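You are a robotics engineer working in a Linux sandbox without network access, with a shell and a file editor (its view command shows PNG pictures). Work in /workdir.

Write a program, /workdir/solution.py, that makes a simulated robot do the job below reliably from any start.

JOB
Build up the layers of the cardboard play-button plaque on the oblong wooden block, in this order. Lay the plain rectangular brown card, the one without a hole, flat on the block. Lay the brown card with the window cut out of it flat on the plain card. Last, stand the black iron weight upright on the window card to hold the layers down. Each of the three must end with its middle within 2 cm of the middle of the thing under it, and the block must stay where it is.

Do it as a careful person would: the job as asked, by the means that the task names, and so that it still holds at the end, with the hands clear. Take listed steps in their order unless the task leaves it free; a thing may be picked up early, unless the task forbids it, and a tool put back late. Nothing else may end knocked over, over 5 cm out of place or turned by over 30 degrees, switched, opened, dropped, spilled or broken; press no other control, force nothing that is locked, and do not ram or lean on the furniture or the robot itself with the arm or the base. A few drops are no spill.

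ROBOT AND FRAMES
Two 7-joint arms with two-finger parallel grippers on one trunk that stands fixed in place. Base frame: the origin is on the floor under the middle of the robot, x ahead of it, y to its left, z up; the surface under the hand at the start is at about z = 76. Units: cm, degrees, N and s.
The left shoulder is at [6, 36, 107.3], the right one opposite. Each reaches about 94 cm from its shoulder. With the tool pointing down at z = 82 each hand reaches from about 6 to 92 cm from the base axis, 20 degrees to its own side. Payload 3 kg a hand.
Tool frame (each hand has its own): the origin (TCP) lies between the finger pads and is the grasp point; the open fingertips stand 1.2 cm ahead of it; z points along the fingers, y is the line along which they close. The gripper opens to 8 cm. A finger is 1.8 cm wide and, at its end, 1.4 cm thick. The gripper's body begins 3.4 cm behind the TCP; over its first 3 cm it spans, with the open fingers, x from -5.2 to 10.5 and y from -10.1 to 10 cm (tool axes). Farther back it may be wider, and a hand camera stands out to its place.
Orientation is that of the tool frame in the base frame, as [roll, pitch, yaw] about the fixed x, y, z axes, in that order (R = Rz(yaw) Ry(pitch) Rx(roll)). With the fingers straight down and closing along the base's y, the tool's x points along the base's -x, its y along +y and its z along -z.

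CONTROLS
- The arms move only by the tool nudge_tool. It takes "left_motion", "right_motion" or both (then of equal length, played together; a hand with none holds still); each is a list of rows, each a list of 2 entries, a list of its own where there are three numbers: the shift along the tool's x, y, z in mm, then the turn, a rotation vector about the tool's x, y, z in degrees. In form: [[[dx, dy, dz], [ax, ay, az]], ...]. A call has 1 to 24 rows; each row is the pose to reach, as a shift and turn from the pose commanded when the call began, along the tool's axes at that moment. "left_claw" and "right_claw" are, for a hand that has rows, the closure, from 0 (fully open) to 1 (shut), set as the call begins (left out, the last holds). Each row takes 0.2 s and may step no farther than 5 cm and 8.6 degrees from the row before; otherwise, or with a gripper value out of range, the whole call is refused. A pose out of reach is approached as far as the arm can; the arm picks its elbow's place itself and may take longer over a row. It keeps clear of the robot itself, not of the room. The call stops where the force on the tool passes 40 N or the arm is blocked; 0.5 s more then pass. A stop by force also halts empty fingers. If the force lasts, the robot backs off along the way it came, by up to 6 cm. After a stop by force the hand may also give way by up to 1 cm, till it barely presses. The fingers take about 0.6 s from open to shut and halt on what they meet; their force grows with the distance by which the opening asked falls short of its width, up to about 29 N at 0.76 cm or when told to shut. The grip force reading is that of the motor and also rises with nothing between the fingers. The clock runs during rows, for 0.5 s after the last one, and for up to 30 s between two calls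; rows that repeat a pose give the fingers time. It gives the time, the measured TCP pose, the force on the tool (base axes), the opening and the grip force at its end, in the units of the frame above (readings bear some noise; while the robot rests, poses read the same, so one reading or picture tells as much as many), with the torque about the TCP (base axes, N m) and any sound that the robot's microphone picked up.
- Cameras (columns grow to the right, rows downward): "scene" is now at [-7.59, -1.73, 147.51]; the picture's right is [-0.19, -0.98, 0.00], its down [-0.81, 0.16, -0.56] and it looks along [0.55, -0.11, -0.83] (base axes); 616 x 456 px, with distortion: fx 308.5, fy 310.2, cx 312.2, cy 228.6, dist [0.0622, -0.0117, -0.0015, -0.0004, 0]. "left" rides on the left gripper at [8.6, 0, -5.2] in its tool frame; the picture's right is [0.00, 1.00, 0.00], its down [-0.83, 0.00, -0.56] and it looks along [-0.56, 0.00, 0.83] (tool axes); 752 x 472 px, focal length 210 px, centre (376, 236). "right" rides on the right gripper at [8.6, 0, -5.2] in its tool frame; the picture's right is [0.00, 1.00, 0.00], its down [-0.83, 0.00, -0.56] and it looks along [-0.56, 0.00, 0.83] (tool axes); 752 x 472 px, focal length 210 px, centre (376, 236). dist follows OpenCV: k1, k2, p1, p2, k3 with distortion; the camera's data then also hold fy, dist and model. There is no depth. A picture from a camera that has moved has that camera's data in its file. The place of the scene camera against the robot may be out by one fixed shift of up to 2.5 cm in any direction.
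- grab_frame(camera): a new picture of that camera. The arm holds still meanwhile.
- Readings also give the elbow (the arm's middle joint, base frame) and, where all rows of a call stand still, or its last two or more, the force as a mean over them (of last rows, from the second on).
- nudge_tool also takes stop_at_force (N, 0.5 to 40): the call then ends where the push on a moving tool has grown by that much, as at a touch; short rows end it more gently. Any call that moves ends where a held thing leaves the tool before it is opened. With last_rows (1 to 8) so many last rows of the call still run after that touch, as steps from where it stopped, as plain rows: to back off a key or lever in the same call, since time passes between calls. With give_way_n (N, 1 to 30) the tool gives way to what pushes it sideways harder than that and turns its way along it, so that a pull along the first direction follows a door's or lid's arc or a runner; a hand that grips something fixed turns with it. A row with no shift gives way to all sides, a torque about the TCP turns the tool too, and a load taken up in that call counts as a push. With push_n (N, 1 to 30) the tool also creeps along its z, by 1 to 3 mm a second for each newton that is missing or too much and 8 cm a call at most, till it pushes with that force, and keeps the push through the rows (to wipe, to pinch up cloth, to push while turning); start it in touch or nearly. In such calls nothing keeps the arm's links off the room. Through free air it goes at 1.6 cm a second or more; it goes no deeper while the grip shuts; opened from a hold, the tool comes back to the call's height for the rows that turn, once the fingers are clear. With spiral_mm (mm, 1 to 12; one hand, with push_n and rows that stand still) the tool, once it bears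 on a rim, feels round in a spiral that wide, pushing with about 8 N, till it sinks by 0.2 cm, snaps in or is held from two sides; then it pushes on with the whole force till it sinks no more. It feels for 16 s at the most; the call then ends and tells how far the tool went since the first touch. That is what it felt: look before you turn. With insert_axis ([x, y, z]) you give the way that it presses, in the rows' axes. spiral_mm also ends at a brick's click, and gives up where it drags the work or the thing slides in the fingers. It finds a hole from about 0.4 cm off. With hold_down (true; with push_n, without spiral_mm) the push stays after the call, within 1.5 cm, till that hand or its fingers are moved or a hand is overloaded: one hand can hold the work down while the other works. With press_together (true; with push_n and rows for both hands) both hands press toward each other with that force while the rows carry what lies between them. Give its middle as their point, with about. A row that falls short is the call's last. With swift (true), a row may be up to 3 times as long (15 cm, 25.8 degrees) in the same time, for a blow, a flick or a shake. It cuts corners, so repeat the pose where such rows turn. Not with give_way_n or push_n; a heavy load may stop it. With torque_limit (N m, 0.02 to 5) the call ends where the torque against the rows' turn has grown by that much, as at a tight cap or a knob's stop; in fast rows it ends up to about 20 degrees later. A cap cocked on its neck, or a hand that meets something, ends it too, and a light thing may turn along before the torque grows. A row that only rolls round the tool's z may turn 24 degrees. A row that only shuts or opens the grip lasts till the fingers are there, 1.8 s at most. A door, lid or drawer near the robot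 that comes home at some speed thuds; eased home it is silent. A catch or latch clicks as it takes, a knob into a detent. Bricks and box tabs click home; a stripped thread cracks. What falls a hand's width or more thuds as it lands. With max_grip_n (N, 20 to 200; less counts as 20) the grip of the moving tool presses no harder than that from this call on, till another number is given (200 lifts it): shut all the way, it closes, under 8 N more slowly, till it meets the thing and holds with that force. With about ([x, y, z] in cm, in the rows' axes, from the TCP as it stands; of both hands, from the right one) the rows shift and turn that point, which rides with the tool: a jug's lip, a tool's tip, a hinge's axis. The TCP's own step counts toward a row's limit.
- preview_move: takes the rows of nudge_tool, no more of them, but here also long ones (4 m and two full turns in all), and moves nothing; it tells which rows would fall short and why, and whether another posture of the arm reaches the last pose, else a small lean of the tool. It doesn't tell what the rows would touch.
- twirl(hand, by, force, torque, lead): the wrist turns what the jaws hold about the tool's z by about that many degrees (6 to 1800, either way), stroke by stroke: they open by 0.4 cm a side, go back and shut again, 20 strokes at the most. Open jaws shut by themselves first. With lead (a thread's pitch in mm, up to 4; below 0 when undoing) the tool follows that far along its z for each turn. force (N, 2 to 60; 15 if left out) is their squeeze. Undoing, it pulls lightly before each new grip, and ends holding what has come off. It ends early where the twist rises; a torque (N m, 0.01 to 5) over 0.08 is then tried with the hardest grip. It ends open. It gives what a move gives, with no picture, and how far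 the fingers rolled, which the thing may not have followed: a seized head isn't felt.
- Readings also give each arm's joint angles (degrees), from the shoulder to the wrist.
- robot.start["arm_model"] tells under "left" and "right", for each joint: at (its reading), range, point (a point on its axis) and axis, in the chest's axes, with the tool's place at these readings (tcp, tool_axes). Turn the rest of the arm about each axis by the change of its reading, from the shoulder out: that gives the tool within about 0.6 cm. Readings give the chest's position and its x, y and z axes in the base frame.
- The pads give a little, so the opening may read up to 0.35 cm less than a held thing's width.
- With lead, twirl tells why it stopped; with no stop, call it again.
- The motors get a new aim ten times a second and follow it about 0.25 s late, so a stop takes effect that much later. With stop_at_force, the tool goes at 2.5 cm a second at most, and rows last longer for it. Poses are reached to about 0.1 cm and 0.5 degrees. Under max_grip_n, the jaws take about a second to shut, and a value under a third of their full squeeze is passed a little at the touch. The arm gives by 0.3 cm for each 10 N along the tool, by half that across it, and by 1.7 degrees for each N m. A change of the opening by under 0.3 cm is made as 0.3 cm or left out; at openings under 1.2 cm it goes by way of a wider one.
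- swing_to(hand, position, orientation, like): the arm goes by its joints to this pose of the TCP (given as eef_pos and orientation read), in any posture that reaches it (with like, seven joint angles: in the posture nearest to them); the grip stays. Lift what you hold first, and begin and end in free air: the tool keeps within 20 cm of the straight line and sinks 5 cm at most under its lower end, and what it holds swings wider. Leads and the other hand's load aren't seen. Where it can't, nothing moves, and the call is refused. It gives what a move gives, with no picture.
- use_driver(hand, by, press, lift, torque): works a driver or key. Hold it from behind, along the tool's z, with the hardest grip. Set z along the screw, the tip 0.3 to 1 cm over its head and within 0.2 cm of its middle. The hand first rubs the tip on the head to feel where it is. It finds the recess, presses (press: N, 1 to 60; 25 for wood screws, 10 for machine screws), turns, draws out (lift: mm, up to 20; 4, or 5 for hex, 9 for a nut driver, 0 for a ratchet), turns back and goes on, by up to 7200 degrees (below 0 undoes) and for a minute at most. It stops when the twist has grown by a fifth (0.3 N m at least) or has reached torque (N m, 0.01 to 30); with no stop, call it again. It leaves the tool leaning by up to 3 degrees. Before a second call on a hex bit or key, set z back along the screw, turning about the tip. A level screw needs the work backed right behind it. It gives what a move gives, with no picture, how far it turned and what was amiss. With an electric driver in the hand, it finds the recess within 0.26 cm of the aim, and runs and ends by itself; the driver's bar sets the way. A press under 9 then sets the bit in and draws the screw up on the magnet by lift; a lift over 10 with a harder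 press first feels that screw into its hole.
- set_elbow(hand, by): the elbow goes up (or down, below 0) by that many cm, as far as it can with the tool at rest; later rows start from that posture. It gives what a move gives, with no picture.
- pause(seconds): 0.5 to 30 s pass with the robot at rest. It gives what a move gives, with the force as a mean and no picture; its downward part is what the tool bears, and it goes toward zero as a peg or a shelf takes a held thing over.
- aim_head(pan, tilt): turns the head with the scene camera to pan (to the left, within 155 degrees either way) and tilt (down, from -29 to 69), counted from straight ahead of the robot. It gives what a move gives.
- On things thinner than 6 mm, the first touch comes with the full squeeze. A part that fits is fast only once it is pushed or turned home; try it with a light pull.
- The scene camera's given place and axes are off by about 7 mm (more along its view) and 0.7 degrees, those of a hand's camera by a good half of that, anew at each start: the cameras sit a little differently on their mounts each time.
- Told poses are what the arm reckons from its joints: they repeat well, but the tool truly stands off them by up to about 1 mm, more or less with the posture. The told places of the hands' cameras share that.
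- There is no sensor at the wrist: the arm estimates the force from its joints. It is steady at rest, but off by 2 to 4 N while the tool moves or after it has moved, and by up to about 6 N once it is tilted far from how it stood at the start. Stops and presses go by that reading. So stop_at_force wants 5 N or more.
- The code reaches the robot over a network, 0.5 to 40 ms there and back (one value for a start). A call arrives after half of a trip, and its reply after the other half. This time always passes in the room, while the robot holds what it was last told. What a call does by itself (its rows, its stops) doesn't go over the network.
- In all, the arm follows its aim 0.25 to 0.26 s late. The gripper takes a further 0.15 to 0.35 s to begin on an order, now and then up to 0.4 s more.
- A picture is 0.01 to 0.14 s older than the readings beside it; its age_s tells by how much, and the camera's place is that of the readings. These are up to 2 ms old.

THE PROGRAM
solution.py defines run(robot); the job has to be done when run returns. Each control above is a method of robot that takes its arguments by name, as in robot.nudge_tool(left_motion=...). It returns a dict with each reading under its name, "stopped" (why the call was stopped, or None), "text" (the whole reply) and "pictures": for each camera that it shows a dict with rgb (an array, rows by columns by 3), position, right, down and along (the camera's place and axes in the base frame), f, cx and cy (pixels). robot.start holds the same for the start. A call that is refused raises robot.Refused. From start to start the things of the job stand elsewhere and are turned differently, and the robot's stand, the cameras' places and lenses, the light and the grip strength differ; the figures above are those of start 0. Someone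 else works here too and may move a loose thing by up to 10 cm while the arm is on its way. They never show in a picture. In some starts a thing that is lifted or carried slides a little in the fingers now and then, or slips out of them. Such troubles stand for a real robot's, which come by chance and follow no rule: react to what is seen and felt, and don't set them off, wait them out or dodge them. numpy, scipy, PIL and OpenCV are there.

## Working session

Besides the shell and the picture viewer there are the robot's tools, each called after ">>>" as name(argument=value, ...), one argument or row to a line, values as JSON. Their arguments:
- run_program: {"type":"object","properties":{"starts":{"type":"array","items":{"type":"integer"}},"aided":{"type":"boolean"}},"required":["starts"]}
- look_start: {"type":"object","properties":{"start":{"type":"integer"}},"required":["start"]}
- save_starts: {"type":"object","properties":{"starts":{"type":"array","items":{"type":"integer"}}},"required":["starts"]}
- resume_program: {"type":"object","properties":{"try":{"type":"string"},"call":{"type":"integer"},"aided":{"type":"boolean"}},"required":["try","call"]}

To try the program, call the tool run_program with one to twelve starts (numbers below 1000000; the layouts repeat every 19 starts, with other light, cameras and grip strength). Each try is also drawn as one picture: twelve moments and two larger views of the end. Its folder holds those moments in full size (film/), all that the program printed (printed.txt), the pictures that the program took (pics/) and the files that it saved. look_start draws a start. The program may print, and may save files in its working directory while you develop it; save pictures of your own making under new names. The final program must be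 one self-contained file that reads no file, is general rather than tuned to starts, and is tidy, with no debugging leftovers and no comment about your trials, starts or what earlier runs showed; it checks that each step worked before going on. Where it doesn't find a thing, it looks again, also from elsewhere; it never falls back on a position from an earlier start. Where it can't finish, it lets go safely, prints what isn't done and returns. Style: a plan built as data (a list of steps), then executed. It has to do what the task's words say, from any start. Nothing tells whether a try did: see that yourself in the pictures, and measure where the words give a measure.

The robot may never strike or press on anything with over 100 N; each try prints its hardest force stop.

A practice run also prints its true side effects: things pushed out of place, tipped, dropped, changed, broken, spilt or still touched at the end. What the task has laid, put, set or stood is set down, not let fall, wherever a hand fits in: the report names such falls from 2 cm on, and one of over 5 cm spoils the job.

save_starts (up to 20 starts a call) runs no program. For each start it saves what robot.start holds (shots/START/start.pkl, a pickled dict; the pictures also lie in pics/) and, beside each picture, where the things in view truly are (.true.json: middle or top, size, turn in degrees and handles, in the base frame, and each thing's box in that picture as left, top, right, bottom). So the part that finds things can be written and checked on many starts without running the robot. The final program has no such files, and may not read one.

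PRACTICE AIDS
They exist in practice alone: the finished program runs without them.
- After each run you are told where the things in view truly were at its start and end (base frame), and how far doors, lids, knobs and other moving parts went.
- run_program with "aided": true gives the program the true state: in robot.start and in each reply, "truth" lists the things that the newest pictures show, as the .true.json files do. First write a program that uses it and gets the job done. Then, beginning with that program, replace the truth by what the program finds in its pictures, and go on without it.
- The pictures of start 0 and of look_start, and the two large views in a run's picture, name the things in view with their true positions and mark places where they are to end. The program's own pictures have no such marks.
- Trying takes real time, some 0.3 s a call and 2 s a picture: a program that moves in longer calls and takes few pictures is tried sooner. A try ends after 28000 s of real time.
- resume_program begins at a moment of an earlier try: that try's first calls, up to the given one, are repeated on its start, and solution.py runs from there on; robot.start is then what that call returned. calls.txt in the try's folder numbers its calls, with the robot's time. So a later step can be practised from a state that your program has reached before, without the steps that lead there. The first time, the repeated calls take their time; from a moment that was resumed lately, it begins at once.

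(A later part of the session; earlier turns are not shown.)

>>> run_program(
  starts=[2,0,15,4,7,8],
  aided=true,
)

```text
start 2: the program ran to its end; ended at 510 s after 371 calls; force stops 0; side effects: window card doesn't lie flat; picture: runs/011_start2/film.png
truly, at the start (base frame, cm): cardboard blank middle [54.0, -6.1, 76.1], turned -90.0 degrees; wooden plinth top [69.0, -5.0, 78.9], turned 0.0 degrees; window card middle [59.0, 20.0, 76.1], turned -90.0 degrees; top cardboard blank top [54.0, -6.1, 76.3], turned -90.0 degrees; iron weight middle [55.8, -24.1, 79.6], turned -104.0 degrees; press screw middle [80.0, -37.5, 100.0], turned to 0.0 degrees (shut 0.0, open 1800.0); wooden plinth middle [69.0, -5.0, 77.5], turned 0.0 degrees; press-out ring middle [73.8, 11.0, 77.5], turned -90.0 degrees; press yoke middle [81.5, -37.5, 87.0], slid to 0.0 (shut 0.0, open 6.0); press platen middle [81.5, -37.5, 84.4], slid to -0.0 (shut 0.0, open 1.4)
truly, at the end (base frame, cm): cardboard blank middle [69.2, -5.0, 79.1], turned -91.0 degrees; wooden plinth top [69.0, -5.0, 78.9], turned 0.0 degrees; window card middle [57.5, -3.2, 77.7], turned -86.0 degrees; top cardboard blank top [69.2, -5.0, 79.3], turned -91.0 degrees; iron weight middle [55.8, -24.1, 79.6], turned -104.0 degrees; press screw middle [80.0, -37.5, 100.0], turned to 0.0 degrees (shut 0.0, open 1800.0)
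truly, parts that move: press screw turns from 0 (shut) to 1800 (open) degrees: 0 at the start, 0 to 0 on the way, 0 at the end; press yoke slides from 0 (shut) to 60 (open) mm: 0 at the start, 0 to 0 on the way, 0 at the end; press platen slides from 0 (shut) to 14 (open) mm: -0 at the start, -0 to -0 on the way, -0 at the end; hot-melt stick slides from 0 (shut) to 64 (open) mm: 0 at the start, 0 to 0 on the way, 0 at the end; board clip turns from 0 (shut) to 28 (open) degrees: -0 at the start, -0 to -0 on the way, -0 at the end; glue gun trigger turns from 0 (shut) to 16 (open) degrees: -0 at the start, -0 to -0 on the way, -0 at the end
step: lay the plain card on the block
step: lay the window card on the plain card
FAULT 8.0 0.0
trouble: test drop
step: lay the window card on the plain card
step: lay the window card on the plain card
trouble: the window card does not lie as it was seen
step: lay the window card on the plain card
trouble: the window card does not lie as it was seen
step: lay the window card on the plain card
trouble: the window card does not lie as it was seen
step: lay the window card on the plain card
trouble: the window card does not lie as it was seen
step: lay the window card on the plain card
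trouble: the window card does not lie as it was seen
step: lay the window card on the plain card
trouble: the window card does not lie as it was seen
step: lay the window card on the plain card
trouble: the window card does not lie as it was seen
step: lay the window card on the plain card
trouble: the window card does not lie as it was seen
step: lay the window card on the plain card
trouble: the window card does not lie as it was seen
step: lay the window card on the plain card
trouble: the window card does not lie as it was seen
step: lay the window card on the plain card
trouble: the window card does not lie as it was seen
step: lay the window card on the plain card
trouble: the window card does not lie as it was seen
step: lay the window card on the plain card
trouble: the window card does not lie as it was seen
step: lay the window card on the plain card
trouble: the window card does not lie as it was seen
step: lay the window card on the plain card
trouble: the window card does not lie as it was seen
step: lay the window card on the plain card
trouble: the window card does not lie as it was seen
step: lay the window card on the plain card
trouble: the window card does not lie as it was seen
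not done: lay the window card on the plain card; stand the weight on the window card

start 0: the program ran to its end; ended at 158 s after 114 calls; force stops 0; side effects: none; picture: runs/011_start0/film.png
truly, at the start (base frame, cm): cardboard blank middle [44.0, -6.6, 76.1], turned -90.0 degrees; wooden plinth top [64.0, -5.0, 78.9], turned 0.0 degrees; window card middle [54.0, 20.0, 76.1], turned -90.0 degrees; top cardboard blank top [44.0, -6.6, 76.3], turned -90.0 degrees; iron weight middle [59.5, -24.6, 79.6], turned -158.0 degrees; press-out ring middle [68.8, 11.0, 77.5], turned -90.0 degrees; press screw middle [75.0, -37.5, 100.0], turned to 0.0 degrees (shut 0.0, open 1800.0); wooden plinth middle [64.0, -5.0, 77.5], turned 0.0 degrees; press yoke middle [76.5, -37.5, 87.0], slid to 0.0 (shut 0.0, open 6.0); press platen middle [76.5, -37.5, 84.4], slid to -0.0 (shut 0.0, open 1.4); board clip middle [76.5, 51.4, 77.6], turned to -0.0 degrees (shut 0.0, open 28.0); clipboard middle [86.0, 41.5, 76.8], turned 44.0 degrees; glue jar lid middle [87.5, -3.5, 81.7], turned -80.0 degrees; glue jar middle [87.5, -3.5, 79.0], turned -80.0 degrees
truly, at the end (base frame, cm): cardboard blank middle [64.0, -5.1, 79.1], turned -90.0 degrees; wooden plinth top [64.0, -5.0, 78.9], turned 0.0 degrees; window card middle [64.0, -4.9, 79.4], turned -89.0 degrees; top cardboard blank top [64.0, -5.1, 79.2], turned -90.0 degrees; iron weight middle [64.1, -5.1, 83.1], turned -157.0 degrees; press screw middle [75.0, -37.5, 100.0], turned to 0.0 degrees (shut 0.0, open 1800.0)
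truly, parts that move: press screw turns from 0 (shut) to 1800 (open) degrees: 0 at the start, 0 to 0 on the way, 0 at the end; press yoke slides from 0 (shut) to 60 (open) mm: 0 at the start, 0 to 0 on the way, 0 at the end; press platen slides from 0 (shut) to 14 (open) mm: -0 at the start, -0 to -0 on the way, -0 at the end; board clip turns from 0 (shut) to 28 (open) degrees: -0 at the start, -0 to -0 on the way, -0 at the end; glue gun trigger turns from 0 (shut) to 16 (open) degrees: -0 at the start, -0 to -0 on the way, -0 at the end; hot-melt stick slides from 0 (shut) to 64 (open) mm: 0 at the start, 0 to 0 on the way, 0 at the end; glue gun switch slides from 0 (shut) to 7 (open) mm: 0 at the start, 0 to 0 on the way, 0 at the end
step: lay the plain card on the block
FAULT 8.5 0.0
trouble: test drop
step: lay the plain card on the block
step: lay the plain card on the block
step: lay the window card on the plain card
step: stand the weight on the window card
done: all three layers are in place

start 15: the program ran to its end; ended at 194 s after 133 calls; force stops 0; side effects: none; picture: runs/011_start15/film.png
truly, at the start (base frame, cm): cardboard blank middle [37.9, -7.5, 76.1], turned -90.0 degrees; wooden plinth top [54.0, -5.0, 78.9], turned 0.0 degrees; window card middle [44.0, 20.0, 76.1], turned -90.0 degrees; top cardboard blank top [37.9, -7.5, 76.3], turned -90.0 degrees; iron weight middle [52.0, -27.2, 79.6], turned 139.0 degrees; press screw middle [65.0, -37.5, 100.0], turned to 0.0 degrees (shut 0.0, open 1800.0); press-out ring middle [58.8, 11.0, 77.5], turned -90.0 degrees; press yoke middle [66.5, -37.5, 87.0], slid to 0.0 (shut 0.0, open 6.0); press platen middle [66.5, -37.5, 84.4], slid to -0.0 (shut 0.0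, open 1.4); board clip middle [66.5, 51.4, 77.6], turned to -0.0 degrees (shut 0.0, open 28.0); clipboard middle [76.0, 41.5, 76.8], turned 44.0 degrees; wooden plinth middle [54.0, -5.0, 77.5], turned 0.0 degrees; glue brush middle [80.1, -13.5, 84.8], turned 60.0 degrees; glue brush pot middle [78.5, -12.5, 80.2], turned -90.0 degrees; glue jar lid middle [77.5, -3.5, 81.7], turned -80.0 degrees; glue jar middle [77.5, -3.5, 79.0], turned -80.0 degrees
truly, at the end (base frame, cm): cardboard blank middle [54.1, -5.0, 79.1], turned -90.0 degrees; wooden plinth top [54.0, -5.0, 78.9], turned 0.0 degrees; window card middle [54.3, -5.2, 79.4], turned -89.0 degrees; top cardboard blank top [54.1, -5.0, 79.2], turned -90.0 degrees; iron weight middle [54.3, -4.9, 83.1], turned 140.0 degrees; press screw middle [65.0, -37.5, 100.0], turned to 0.0 degrees (shut 0.0, open 1800.0); press yoke middle [66.5, -37.5, 87.0], slid to 0.0 (shut 0.0, open 6.0); press platen middle [66.5, -37.5, 84.4], slid to -0.0 (shut 0.0, open 1.4); board clip middle [66.5, 51.4, 77.6], turned to -0.0 degrees (shut 0.0, open 28.0)
truly, parts that move: press screw turns from 0 (shut) to 1800 (open) degrees: 0 at the start, 0 to 0 on the way, 0 at the end; press yoke slides from 0 (shut) to 60 (open) mm: 0 at the start, 0 to 0 on the way, 0 at the end; press platen slides from 0 (shut) to 14 (open) mm: -0 at the start, -0 to -0 on the way, -0 at the end; board clip turns from 0 (shut) to 28 (open) degrees: -0 at the start, -0 to -0 on the way, -0 at the end; glue gun trigger turns from 0 (shut) to 16 (open) degrees: -0 at the start, -0 to -0 on the way, -0 at the end; hot-melt stick slides from 0 (shut) to 64 (open) mm: 0 at the start, 0 to 0 on the way, 0 at the end
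step: lay the plain card on the block
FAULT 1.0 -5.5
trouble: test drop
step: lay the plain card on the block
step: lay the plain card on the block
step: lay the plain card on the block
step: lay the window card on the plain card
step: stand the weight on the window card
done: all three layers are in place

start 4: the program ran to its end; ended at 212 s after 148 calls; force stops 0; side effects: none; picture: runs/011_start4/film.png
truly, at the start (base frame, cm): cardboard blank middle [54.6, 11.9, 76.1], turned -90.0 degrees; wooden plinth top [74.0, -5.0, 78.9], turned 0.0 degrees; window card middle [64.0, 20.0, 76.1], turned -90.0 degrees; top cardboard blank top [54.6, 11.9, 76.3], turned -90.0 degrees; iron weight middle [50.2, -20.9, 79.6], turned -137.0 degrees; press screw middle [85.0, -37.5, 100.0], turned to 0.0 degrees (shut 0.0, open 1800.0); wooden plinth middle [74.0, -5.0, 77.5], turned 0.0 degrees; press yoke middle [86.5, -37.5, 87.0], slid to 0.0 (shut 0.0, open 6.0); press platen middle [86.5, -37.5, 84.4], slid to -0.0 (shut 0.0, open 1.4)
truly, at the end (base frame, cm): cardboard blank middle [74.1, -4.9, 79.1], turned -90.0 degrees; wooden plinth top [74.0, -5.0, 78.9], turned 0.0 degrees; window card middle [73.5, -4.9, 79.4], turned -95.0 degrees; top cardboard blank top [74.1, -4.9, 79.2], turned -90.0 degrees; iron weight middle [73.6, -4.8, 83.1], turned -137.0 degrees
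truly, parts that move: press screw turns from 0 (shut) to 1800 (open) degrees: 0 at the start, 0 to 0 on the way, 0 at the end; press yoke slides from 0 (shut) to 60 (open) mm: 0 at the start, 0 to 0 on the way, 0 at the end; press platen slides from 0 (shut) to 14 (open) mm: -0 at the start, -0 to -0 on the way, -0 at the end; board clip turns from 0 (shut) to 28 (open) degrees: -0 at the start, -0 to -0 on the way, -0 at the end; glue gun trigger turns from 0 (shut) to 16 (open) degrees: -0 at the start, -0 to -0 on the way, -0 at the end
step: lay the plain card on the block
step: lay the window card on the plain card
trouble: the window card slipped out of the fingers
step: lay the window card on the plain card
FAULT 7.5 0.0
trouble: test drop
step: lay the window card on the plain card
step: lay the window card on the plain card
step: stand the weight on the window card
done: all three layers are in place

start 7: the program ran to its end; ended at 456 s after 290 calls; force stops 0; side effects: none; picture: runs/011_start7/film.png
truly, at the start (base frame, cm): cardboard blank middle [46.5, -15.9, 76.1], turned -90.0 degrees; wooden plinth top [64.0, -10.0, 78.9], turned 0.0 degrees; window card middle [54.0, 15.0, 76.1], turned -90.0 degrees; top cardboard blank top [46.5, -15.9, 76.3], turned -90.0 degrees; iron weight middle [52.5, -33.7, 79.6], turned -38.0 degrees; press-out ring middle [68.8, 6.0, 77.5], turned -90.0 degrees; press screw middle [75.0, -42.5, 100.0], turned to 0.0 degrees (shut 0.0, open 1800.0); wooden plinth middle [64.0, -10.0, 77.5], turned 0.0 degrees; press yoke middle [76.5, -42.5, 87.0], slid to 0.0 (shut 0.0, open 6.0); press platen middle [76.5, -42.5, 84.4], slid to -0.0 (shut 0.0, open 1.4); glue jar lid middle [87.5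, -8.5, 81.7], turned -80.0 degrees; glue jar middle [87.5, -8.5, 79.0], turned -80.0 degrees; glue brush middle [90.1, -18.5, 84.8], turned 60.0 degrees; glue brush pot middle [88.5, -17.5, 80.2], turned -90.0 degrees; clipboard middle [86.0, 36.5, 76.8], turned 44.0 degrees; board clip middle [76.5, 46.4, 77.6], turned to -0.0 degrees (shut 0.0, open 28.0)
truly, at the end (base frame, cm): cardboard blank middle [64.8, -3.0, 77.2], turned -91.0 degrees; wooden plinth top [64.0, -10.2, 78.9], turned -1.0 degrees; window card middle [47.7, -3.9, 76.1], turned -88.0 degrees; top cardboard blank top [64.8, -3.0, 77.3], turned -91.0 degrees; iron weight middle [46.2, -39.9, 79.6], turned -37.0 degrees; press screw middle [75.0, -42.5, 100.0], turned to 0.0 degrees (shut 0.0, open 1800.0)
truly, parts that move: press screw turns from 0 (shut) to 1800 (open) degrees: 0 at the start, 0 to 0 on the way, 0 at the end; press yoke slides from 0 (shut) to 60 (open) mm: 0 at the start, 0 to 0 on the way, 0 at the end; press platen slides from 0 (shut) to 14 (open) mm: -0 at the start, -0 to -0 on the way, -0 at the end; board clip turns from 0 (shut) to 28 (open) degrees: -0 at the start, -0 to -0 on the way, -0 at the end; glue gun trigger turns from 0 (shut) to 16 (open) degrees: -0 at the start, -0 to -0 on the way, -0 at the end; hot-melt stick slides from 0 (shut) to 64 (open) mm: 0 at the start, 0 to 0 on the way, 0 at the end
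step: lay the plain card on the block
the plain card has been moved
step: lay the plain card on the block
step: lay the plain card on the block
step: lay the window card on the plain card
trouble: the window card slipped out of the fingers
step: lay the window card on the plain card
FAULT 1.0 -5.0
trouble: test drop
step: lay the window card on the plain card
step: lay the window card on the plain card
step: lay the window card on the plain card
trouble: there is no way to take the window card
step: lay the window card on the plain card
step: lay the window card on the plain card
step: lay the plain card on the block
the window card has to come off first
trouble: there is no way to take the window card
step: lay the plain card on the block
the window card has to come off first
step: lay the plain card on the block
trouble: the plain card is not found
step: lay the plain card on the block
step: lay the plain card on the block
step: lay the plain card on the block
step: lay the plain card on the block
trouble: there is no way to take the plain card
step: lay the plain card on the block
trouble: there is no way to take the plain card
step: lay the plain card on the block
trouble: there is no way to take the plain card
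step: lay the plain card on the block
trouble: there is no way to take the plain card
not done: lay the plain card on the block; lay the window card on the plain card; stand the weight on the window card

start 8: the program ran to its end; ended at 486 s after 357 calls; force stops 0; side effects: window card doesn't lie flat; picture: runs/011_start8/film.png
truly, at the start (base frame, cm): cardboard blank middle [41.3, -16.9, 76.1], turned -90.0 degrees; wooden plinth top [59.0, -10.0, 78.9], turned 0.0 degrees; window card middle [49.0, 15.0, 76.1], turned -90.0 degrees; top cardboard blank top [41.3, -16.9, 76.3], turned -90.0 degrees; iron weight middle [37.8, -29.1, 79.6], turned 4.0 degrees; press screw middle [70.0, -42.5, 100.0], turned to 0.0 degrees (shut 0.0, open 1800.0); press-out ring middle [63.8, 6.0, 77.5], turned -90.0 degrees; wooden plinth middle [59.0, -10.0, 77.5], turned 0.0 degrees; press yoke middle [71.5, -42.5, 87.0], slid to 0.0 (shut 0.0, open 6.0); press platen middle [71.5, -42.5, 84.4], slid to -0.0 (shut 0.0, open 1.4); clipboard middle [81.0, 36.5, 76.8], turned 44.0 degrees; glue jar lid middle [82.5, -8.5, 81.7], turned -80.0 degrees; board clip middle [71.5, 46.4, 77.6], turned to -0.0 degrees (shut 0.0, open 28.0); glue jar middle [82.5, -8.5, 79.0], turned -80.0 degrees; glue brush middle [85.1, -18.5, 84.8], turned 60.0 degrees
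truly, at the end (base frame, cm): cardboard blank middle [59.1, -10.0, 79.1], turned -90.0 degrees; wooden plinth top [59.0, -10.0, 78.9], turned 0.0 degrees; window card middle [47.5, -8.3, 77.7], turned -86.0 degrees; top cardboard blank top [59.1, -10.0, 79.3], turned -90.0 degrees; iron weight middle [46.0, -34.0, 79.6], turned 4.0 degrees; press screw middle [70.0, -42.5, 100.0], turned to 0.0 degrees (shut 0.0, open 1800.0); press yoke middle [71.5, -42.5, 87.0], slid to 0.0 (shut 0.0, open 6.0); press platen middle [71.5, -42.5, 84.4], slid to -0.0 (shut 0.0, open 1.4)
truly, parts that move: press screw turns from 0 (shut) to 1800 (open) degrees: 0 at the start, 0 to 0 on the way, 0 at the end; press yoke slides from 0 (shut) to 60 (open) mm: 0 at the start, 0 to 0 on the way, 0 at the end; press platen slides from 0 (shut) to 14 (open) mm: -0 at the start, -0 to -0 on the way, -0 at the end; board clip turns from 0 (shut) to 28 (open) degrees: -0 at the start, -0 to -0 on the way, -0 at the end; glue gun trigger turns from 0 (shut) to 16 (open) degrees: -0 at the start, -0 to -0 on the way, -0 at the end
step: lay the plain card on the block
step: lay the plain card on the block
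step: lay the window card on the plain card
FAULT 9.5 0.0
trouble: test drop
step: lay the window card on the plain card
step: lay the window card on the plain card
trouble: the window card does not lie as it was seen
step: lay the window card on the plain card
trouble: the window card does not lie as it was seen
step: lay the window card on the plain card
trouble: the window card does not lie as it was seen
step: lay the window card on the plain card
trouble: the window card does not lie as it was seen
step: lay the window card on the plain card
trouble: the window card does not lie as it was seen
step: lay the window card on the plain card
trouble: the window card does not lie as it was seen
step: lay the window card on the plain card
trouble: the window card does not lie as it was seen
step: lay the window card on the plain card
trouble: the window card does not lie as it was seen
step: lay the window card on the plain card
trouble: the window card does not lie as it was seen
step: lay the window card on the plain card
trouble: the window card does not lie as it was seen
step: lay the window card on the plain card
trouble: the window card does not lie as it was seen
step: lay the window card on the plain card
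trouble: the window card does not lie as it was seen
step: lay the window card on the plain card
trouble: the window card does not lie as it was seen
step: lay the window card on the plain card
trouble: the window card does not lie as it was seen
step: lay the window card on the plain card
trouble: the window card does not lie as it was seen
step: lay the window card on the plain card
trouble: the window card does not lie as it was seen
not done: lay the window card on the plain card; stand the weight on the window card
```

```bash
cd /workdir && for s in 2 8; do echo == $s; grep "FAULT" -A42 runs/011_start$s/log.txt | cut -c1-150 | sed -n 3,42p; done
```

```text
== 2
48 nudg l t63 59.82 -5.17 92.02 yaw0.1 Fz -1.5 gap 7.98 0.2  
49 nudg l t66 38.11 46.02 109.93 yaw0.1 Fz -0.7 gap 7.98 0.0  
50 nudg r t70 67.06 -5.07 92.82 yaw0.3 Fz -0.6 gap 8.0 0.0  
      see window card 60.98 -5.16 79.3 yaw -0.8 s 0.70
      see window card 61.45 -5.00 76.0 yaw 3.0 s 0.81
      find_leaning window card 61.04 -5.20 78.2 yaw 360.0 s 0.98 slope 24/180
      still_under plain card True
      see wooden block 69.38 -6.34 76.0 yaw 0.0 s -0.22
52 nudg r t74 35.9 -16.03 108.85 yaw-0.2 Fz 0.0 gap 8.0 0.1  
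53 nudg l t76 35.84 16.05 109.12 yaw-0.2 Fz 0.0 gap 7.98 0.0  
56 aim_ r t78 35.94 -15.95 108.88 yaw-0.1 Fz -0.2 gap 8.0 0.0  
      agree iron weight 55.65 -24.15 76.0 yaw 0.0 s 0.98
>> step: lay the window card on the plain card
58 nudg l t80 38.03 45.96 109.9 yaw-0.1 Fz 0.1 gap 7.98 0.0  
60 nudg r t83 68.27 -5.15 90.08 yaw-0.1 Fz 0.7 gap 8.0 0.1  
61 nudg r t88 68.27 -5.2 89.98 yaw-0.1 Fz -0.4 gap 0.0 20.8  
62 nudg r t92 68.25 -5.21 81.55 yaw-0.1 Fz 0.5 gap 0.0 20.3  
63 nudg r t93 68.3 -5.19 80.81 yaw-0.1 Fz 1.2 gap 0.0 20.2  
64 nudg r t97 60.9 -5.25 80.78 yaw0.3 Fz -1.3 gap 0.0 20.4  {'W': [58.0, -5.3, 77.7, -90.0, 17]}
65 nudg r t98 60.88 -5.25 80.26 yaw0.2 Fz -0.2 gap 0.0 20.8 TOUCH 
66 nudg r t100 60.87 -5.27 80.25 yaw0.2 Fz 1.0 gap 0.0 20.2 TOUCH 
67 nudg r t101 58.38 -5.17 79.55 yaw-0.3 Fz -1.6 gap 0.0 20.2  {'W': [57.8, -5.3, 77.7, -90.0, 17]}
68 nudg r t103 58.4 -5.14 93.08 yaw-0.3 Fz -0.3 gap 0.0 20.0  
69 nudg r t105 58.4 -5.14 93.01 yaw-0.3 Fz 0.8 gap 8.0 0.2  
70 nudg r t106 67.13 -5.07 93.0 yaw0.2 Fz 0.0 gap 8.0 0.1  
      see window card 57.81 -5.53 79.3 yaw -0.8 s 0.59
      see window card 58.36 -5.20 76.0 yaw 0.8 s 0.91
      find_leaning window card 58.08 -5.26 77.8 yaw 360.8 s 0.92 slope 20/180
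      see plain card 69.40 -5.05 79.0 yaw 0.0 s 0.93
      see wooden block 66.06 -5.28 76.0 yaw 1.5 s 0.07
>> step: lay the window card on the plain card
73 nudg r t110 58.37 -5.2 89.95 yaw0.6 Fz -0.4 gap 8.0 0.2  
      see iron weight 55.95 -24.09 76.0 yaw 0.0 s 0.98
      see window card 58.26 -5.49 76.0 yaw -3.0 s 0.88
75 nudg r t114 58.33 -5.43 81.19 yaw-2.9 Fz 0.8 gap 8.0 0.0  
      see window card 58.33 -4.92 76.0 yaw 3.8 s 0.71
77 nudg r t116 58.31 -4.91 78.07 yaw3.7 Fz 0.2 gap 8.0 0.0  
      see window card 58.37 -4.63 76.0 yaw 7.5 s 0.79
79 nudg r t117 58.49 -4.59 78.12 yaw7.4 Fz 0.5 gap 8.0 0.0  {'W': [57.8, -4.9, 77.7, -89.0, 17]}
      see window card 58.37 -4.17 76.0 yaw 8.8 s 0.73
== 8
66 nudg l t88 49.85 -9.94 91.96 yaw-0.2 Fz 0.6 gap 7.96 0.1  
67 nudg l t91 37.72 45.84 110.08 yaw0.1 Fz -0.4 gap 7.96 0.1  
68 nudg r t95 57.3 -10.25 92.9 yaw0.0 Fz 0.3 gap 8.0 0.0  
      see window card 50.13 -9.97 79.3 yaw 0.8 s 0.63
      see window card 50.59 -9.66 76.0 yaw 3.0 s 0.87
      find_leaning window card 50.32 -9.91 77.8 yaw 360.0 s 0.98 slope 20/180
      still_under plain card True
      see wooden block 59.38 -9.93 76.0 yaw -0.8 s -0.18
70 nudg r t100 35.89 -15.92 108.86 yaw0.0 Fz 0.4 gap 8.0 0.0  
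71 nudg l t101 36.08 16.03 108.81 yaw0.3 Fz 0.0 gap 7.96 0.1  
74 aim_ r t103 35.88 -15.95 108.94 yaw0.0 Fz -0.4 gap 8.0 0.1  
      agree iron weight 46.00 -33.85 76.0 yaw 0.0 s 0.99
>> step: lay the window card on the plain card
76 nudg l t105 38.06 45.99 109.95 yaw-0.3 Fz 1.6 gap 7.96 0.1  
78 nudg r t107 57.68 -9.87 89.92 yaw0.0 Fz 0.7 gap 8.0 0.1  
79 nudg r t113 57.69 -9.85 89.93 yaw0.0 Fz -0.2 gap 0.0 21.8  
80 nudg r t117 57.71 -9.84 81.56 yaw0.0 Fz -0.3 gap 0.0 21.1  
81 nudg r t118 57.72 -9.93 80.76 yaw-0.1 Fz -0.7 gap 0.0 21.7  
82 nudg r t122 51.04 -9.9 80.76 yaw0.0 Fz 0.8 gap 0.0 21.2  {'W': [48.0, -10.0, 77.7, -90.0, 17]}
83 nudg r t123 50.99 -9.96 80.31 yaw-0.1 Fz 0.8 gap 0.0 21.6 TOUCH 
84 nudg r t124 50.99 -9.96 80.3 yaw-0.1 Fz 2.7 gap 0.0 21.6 TOUCH 
85 nudg r t126 48.56 -9.88 79.63 yaw-0.1 Fz 0.1 gap 0.0 21.5  {'W': [47.8, -10.0, 77.7, -90.0, 17]}
86 nudg r t127 48.51 -9.9 93.05 yaw-0.1 Fz -1.3 gap 0.0 21.4  
87 nudg r t129 48.52 -9.88 93.01 yaw0.4 Fz -0.8 gap 8.0 0.1  
88 nudg r t130 57.35 -10.09 92.93 yaw-0.1 Fz -0.3 gap 8.0 0.1  
      see window card 48.72 -9.82 79.3 yaw 3.0 s 0.65
      see window card 48.45 -9.76 76.0 yaw 0.0 s 0.90
      find_leaning window card 48.18 -9.87 77.8 yaw 360.0 s 0.91 slope 20/180
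      see plain card 59.44 -10.02 79.0 yaw 0.0 s 0.92
      see wooden block 57.40 -10.07 76.0 yaw 0.8 s 0.09
>> step: lay the window card on the plain card
91 nudg r t134 48.43 -9.68 89.95 yaw-0.1 Fz -0.9 gap 8.0 0.0  
      see iron weight 46.07 -33.62 76.0 yaw 0.0 s 0.99
      see window card 48.35 -9.81 76.0 yaw 1.5 s 0.87
93 nudg r t138 48.34 -9.74 81.25 yaw1.4 Fz -1.1 gap 8.0 0.0  
      see window card 48.35 -9.52 76.0 yaw 4.5 s 0.72
95 nudg r t141 48.32 -9.52 78.04 yaw4.5 Fz -0.7 gap 8.0 0.3  {'W': [47.8, -9.9, 77.7, -90.0, 17]}
      see window card 48.39 -9.15 76.0 yaw 8.2 s 0.74
97 nudg r t142 48.38 -9.1 77.99 yaw8.3 Fz 0.0 gap 8.0 0.1  {'W': [47.8, -9.4, 77.7, -89.0, 17]}
      see window card 48.31 -9.58 76.0 yaw 0.5 s 0.68
```

```bash
cd /workdir && grep "FAULT" -B2 -A215 runs/011_start7/log.txt | grep -v "^[0-9]* aim_" | grep -E "\{|>>|leaning|TOUCH|stop" | cut -c1-190
```

```text
91 nudg r t119 63.06 -14.92 81.49 yaw0.8 Fz -1.1 gap 6.96 18.0  {'W': [63.0, -14.9, 80.5, -88.0, 0]}
92 nudg r t121 63.07 -14.93 81.54 yaw0.8 Fz -0.7 gap 7.98 0.1  {'W': [63.0, -15.1, 78.3, -90.0, 39]}
>> FAULT 1.0 -5.0
>> trouble: test drop
      find_leaning window card 63.09 -15.05 78.2 yaw 360.8 s 0.84 slope 38/270
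>> step: lay the window card on the plain card
108 nudg l t150 62.98 -15.27 80.8 yaw-90.1 Fz -2.3 gap 0.0 23.8  {'W': [63.0, -16.7, 77.8, -90.0, 29]}
109 nudg l t152 63.16 -15.26 79.3 yaw-89.6 Fz 0.8 gap 0.0 24.3  {'P': [64.0, -9.9, 78.3, -89.0, 5], 'W': [63.1, -16.9, 77.2, -90.0, 18]}
110 nudg l t153 63.15 -15.19 93.05 yaw-89.6 Fz -3.0 gap 0.0 24.1  {'P': [64.0, -9.9, 79.1, -89.0, 0], 'W': [63.2, -16.8, 77.8, -88.0, 28]}
      find_leaning window card 63.25 -16.53 77.8 yaw 360.8 s 0.91 slope 31/270
>> step: lay the window card on the plain card
121 nudg l t185 63.21 -15.24 80.78 yaw-89.9 Fz -1.0 gap 0.0 0.1  {'W': [63.2, -17.0, 76.1, -89.0, 0]}
      find_leaning window card 62.59 -17.05 77.8 yaw 361.5 s 0.55 slope 31/270
>> step: lay the window card on the plain card
>> trouble: there is no way to take the window card
>> step: lay the window card on the plain card
141 nudg r t225 71.14 -17.09 77.13 yaw0.0 Fz -0.1 gap 0.0 0.0 TOUCH 
142 nudg r t230 61.36 -17.09 77.14 yaw-0.1 Fz 2.3 gap 0.0 0.1  {'W': [55.1, -17.0, 76.1, -89.0, 0]}
143 nudg r t230 60.88 -17.06 77.16 yaw-0.1 Fz 1.0 gap 0.0 0.1  {'W': [54.6, -17.0, 76.1, -89.0, 0]}
144 nudg r t232 60.89 -17.14 92.9 yaw-0.1 Fz -2.0 gap 0.0 0.1  {'W': [54.3, -17.0, 76.1, -90.0, 0]}
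>> step: lay the window card on the plain card
154 nudg r t244 54.41 -17.0 77.17 yaw-0.1 Fz 0.5 gap 7.98 0.1 TOUCH 
156 nudg r t247 54.42 -17.0 77.18 yaw0.3 Fz -0.4 gap 6.96 18.0  {'W': [54.3, -17.0, 76.1, -89.0, 0]}
157 nudg r t248 54.34 -17.01 81.52 yaw-0.2 Fz -1.2 gap 6.96 18.4  {'P': [64.0, -9.8, 79.9, -88.0, 13], 'W': [54.3, -17.0, 80.5, -90.0, 0]}
158 nudg r t250 64.19 -10.0 81.49 yaw1.2 Fz -1.5 gap 6.96 18.2  {'P': [65.0, -3.6, 77.8, -91.0, 26], 'W': [64.1, -9.9, 80.5, -89.0, 1]}
159 nudg r t250 64.18 -10.0 81.47 yaw1.7 Fz -1.8 gap 6.96 18.1  {'W': [64.1, -10.0, 80.4, -88.0, 0]}
161 nudg r t253 64.2 -10.03 80.15 yaw1.7 Fz 1.2 gap 6.96 18.3 TOUCH {'P': [64.9, -3.7, 77.5, -91.0, 22], 'W': [64.1, -10.0, 79.1, -88.0, 0]}
162 nudg r t255 64.2 -10.03 80.16 yaw1.7 Fz 0.7 gap 7.94 0.0  {'P': [64.9, -3.3, 77.6, -91.0, 24], 'W': [64.2, -9.6, 79.3, -83.0, 2]}
163 nudg r t256 64.21 -10.03 88.54 yaw1.7 Fz -1.9 gap 7.94 0.0  {'P': [64.9, -3.3, 77.7, -91.0, 25], 'W': [64.2, -9.6, 79.3, -83.0, 3]}
      find_leaning plain card 65.08 -3.47 77.7 yaw 181.5 s 0.89 slope 26/90
>> step: lay the plain card on the block
>> the window card has to come off first
>> trouble: there is no way to take the window card
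      find_leaning plain card 65.05 -3.46 77.7 yaw 180.8 s 0.89 slope 26/90
>> step: lay the plain card on the block
>> the window card has to come off first
202 nudg r t301 64.53 -9.52 80.26 yaw5.2 Fz -0.4 gap 6.96 18.8  {'P': [64.9, -3.1, 77.6, -91.0, 24], 'W': [64.2, -9.5, 79.3, -83.0, 3]}
203 nudg r t302 64.49 -9.53 81.8 yaw5.2 Fz -1.4 gap 6.96 18.1  {'W': [64.2, -9.5, 80.9, -83.0, 3]}
204 nudg r t302 63.62 -9.79 81.95 yaw5.2 Fz -1.5 gap 6.96 18.1  {'W': [63.3, -9.8, 81.0, -83.0, 3]}
205 nudg r t303 63.59 -9.77 81.2 yaw4.7 Fz -0.6 gap 6.96 18.3  {'W': [63.3, -9.8, 80.3, -83.0, 3]}
206 nudg r t305 50.96 -12.93 81.32 yaw0.0 Fz -1.1 gap 6.96 18.1  {'W': [50.7, -12.9, 80.4, -88.0, 3]}
207 nudg r t306 50.99 -13.1 78.2 yaw0.0 Fz -0.2 gap 6.96 17.8  {'W': [50.7, -13.1, 77.3, -88.0, 3]}
208 nudg r t307 48.07 -3.94 78.29 yaw0.0 Fz -0.5 gap 6.96 18.2  {'W': [47.7, -3.9, 77.3, -88.0, 3]}
210 nudg r t310 48.05 -3.91 77.22 yaw0.0 Fz -1.5 gap 6.96 17.9 TOUCH {'W': [47.7, -3.9, 76.3, -88.0, 2]}
211 nudg r t312 48.05 -3.91 77.22 yaw0.0 Fz -1.3 gap 7.98 0.0  {'W': [47.7, -3.9, 76.1, -88.0, 0]}
>> step: lay the plain card on the block
>> trouble: the plain card is not found
      find_leaning plain card 65.06 -3.21 77.7 yaw 179.2 s 0.89 slope 26/90
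>> step: lay the plain card on the block
229 nudg l t341 65.09 -4.69 80.42 yaw-90.1 Fz -0.2 gap 0.0 0.0  {'P': [64.9, -3.0, 77.6, -91.0, 24]}
230 nudg l t343 65.05 -4.66 80.04 yaw-90.1 Fz 0.4 gap 0.0 0.0 TOUCH 
231 nudg l t344 65.02 -4.76 79.27 yaw-90.1 Fz 0.6 gap 0.0 0.0  {'P': [64.8, -3.0, 77.2, -91.0, 17], 'B': [64.0, -10.2, 77.5, -1.0, 0]}
      find_leaning plain card 64.95 -3.32 77.7 yaw 178.5 s 0.80 slope 26/90
>> step: lay the plain card on the block
      find_leaning plain card 64.86 -3.32 77.7 yaw 178.5 s 0.80 slope 26/90
>> step: lay the plain card on the block
      find_leaning plain card 64.89 -3.41 77.7 yaw 178.5 s 0.81 slope 26/90
>> step: lay the plain card on the block
>> trouble: there is no way to take the plain card
```

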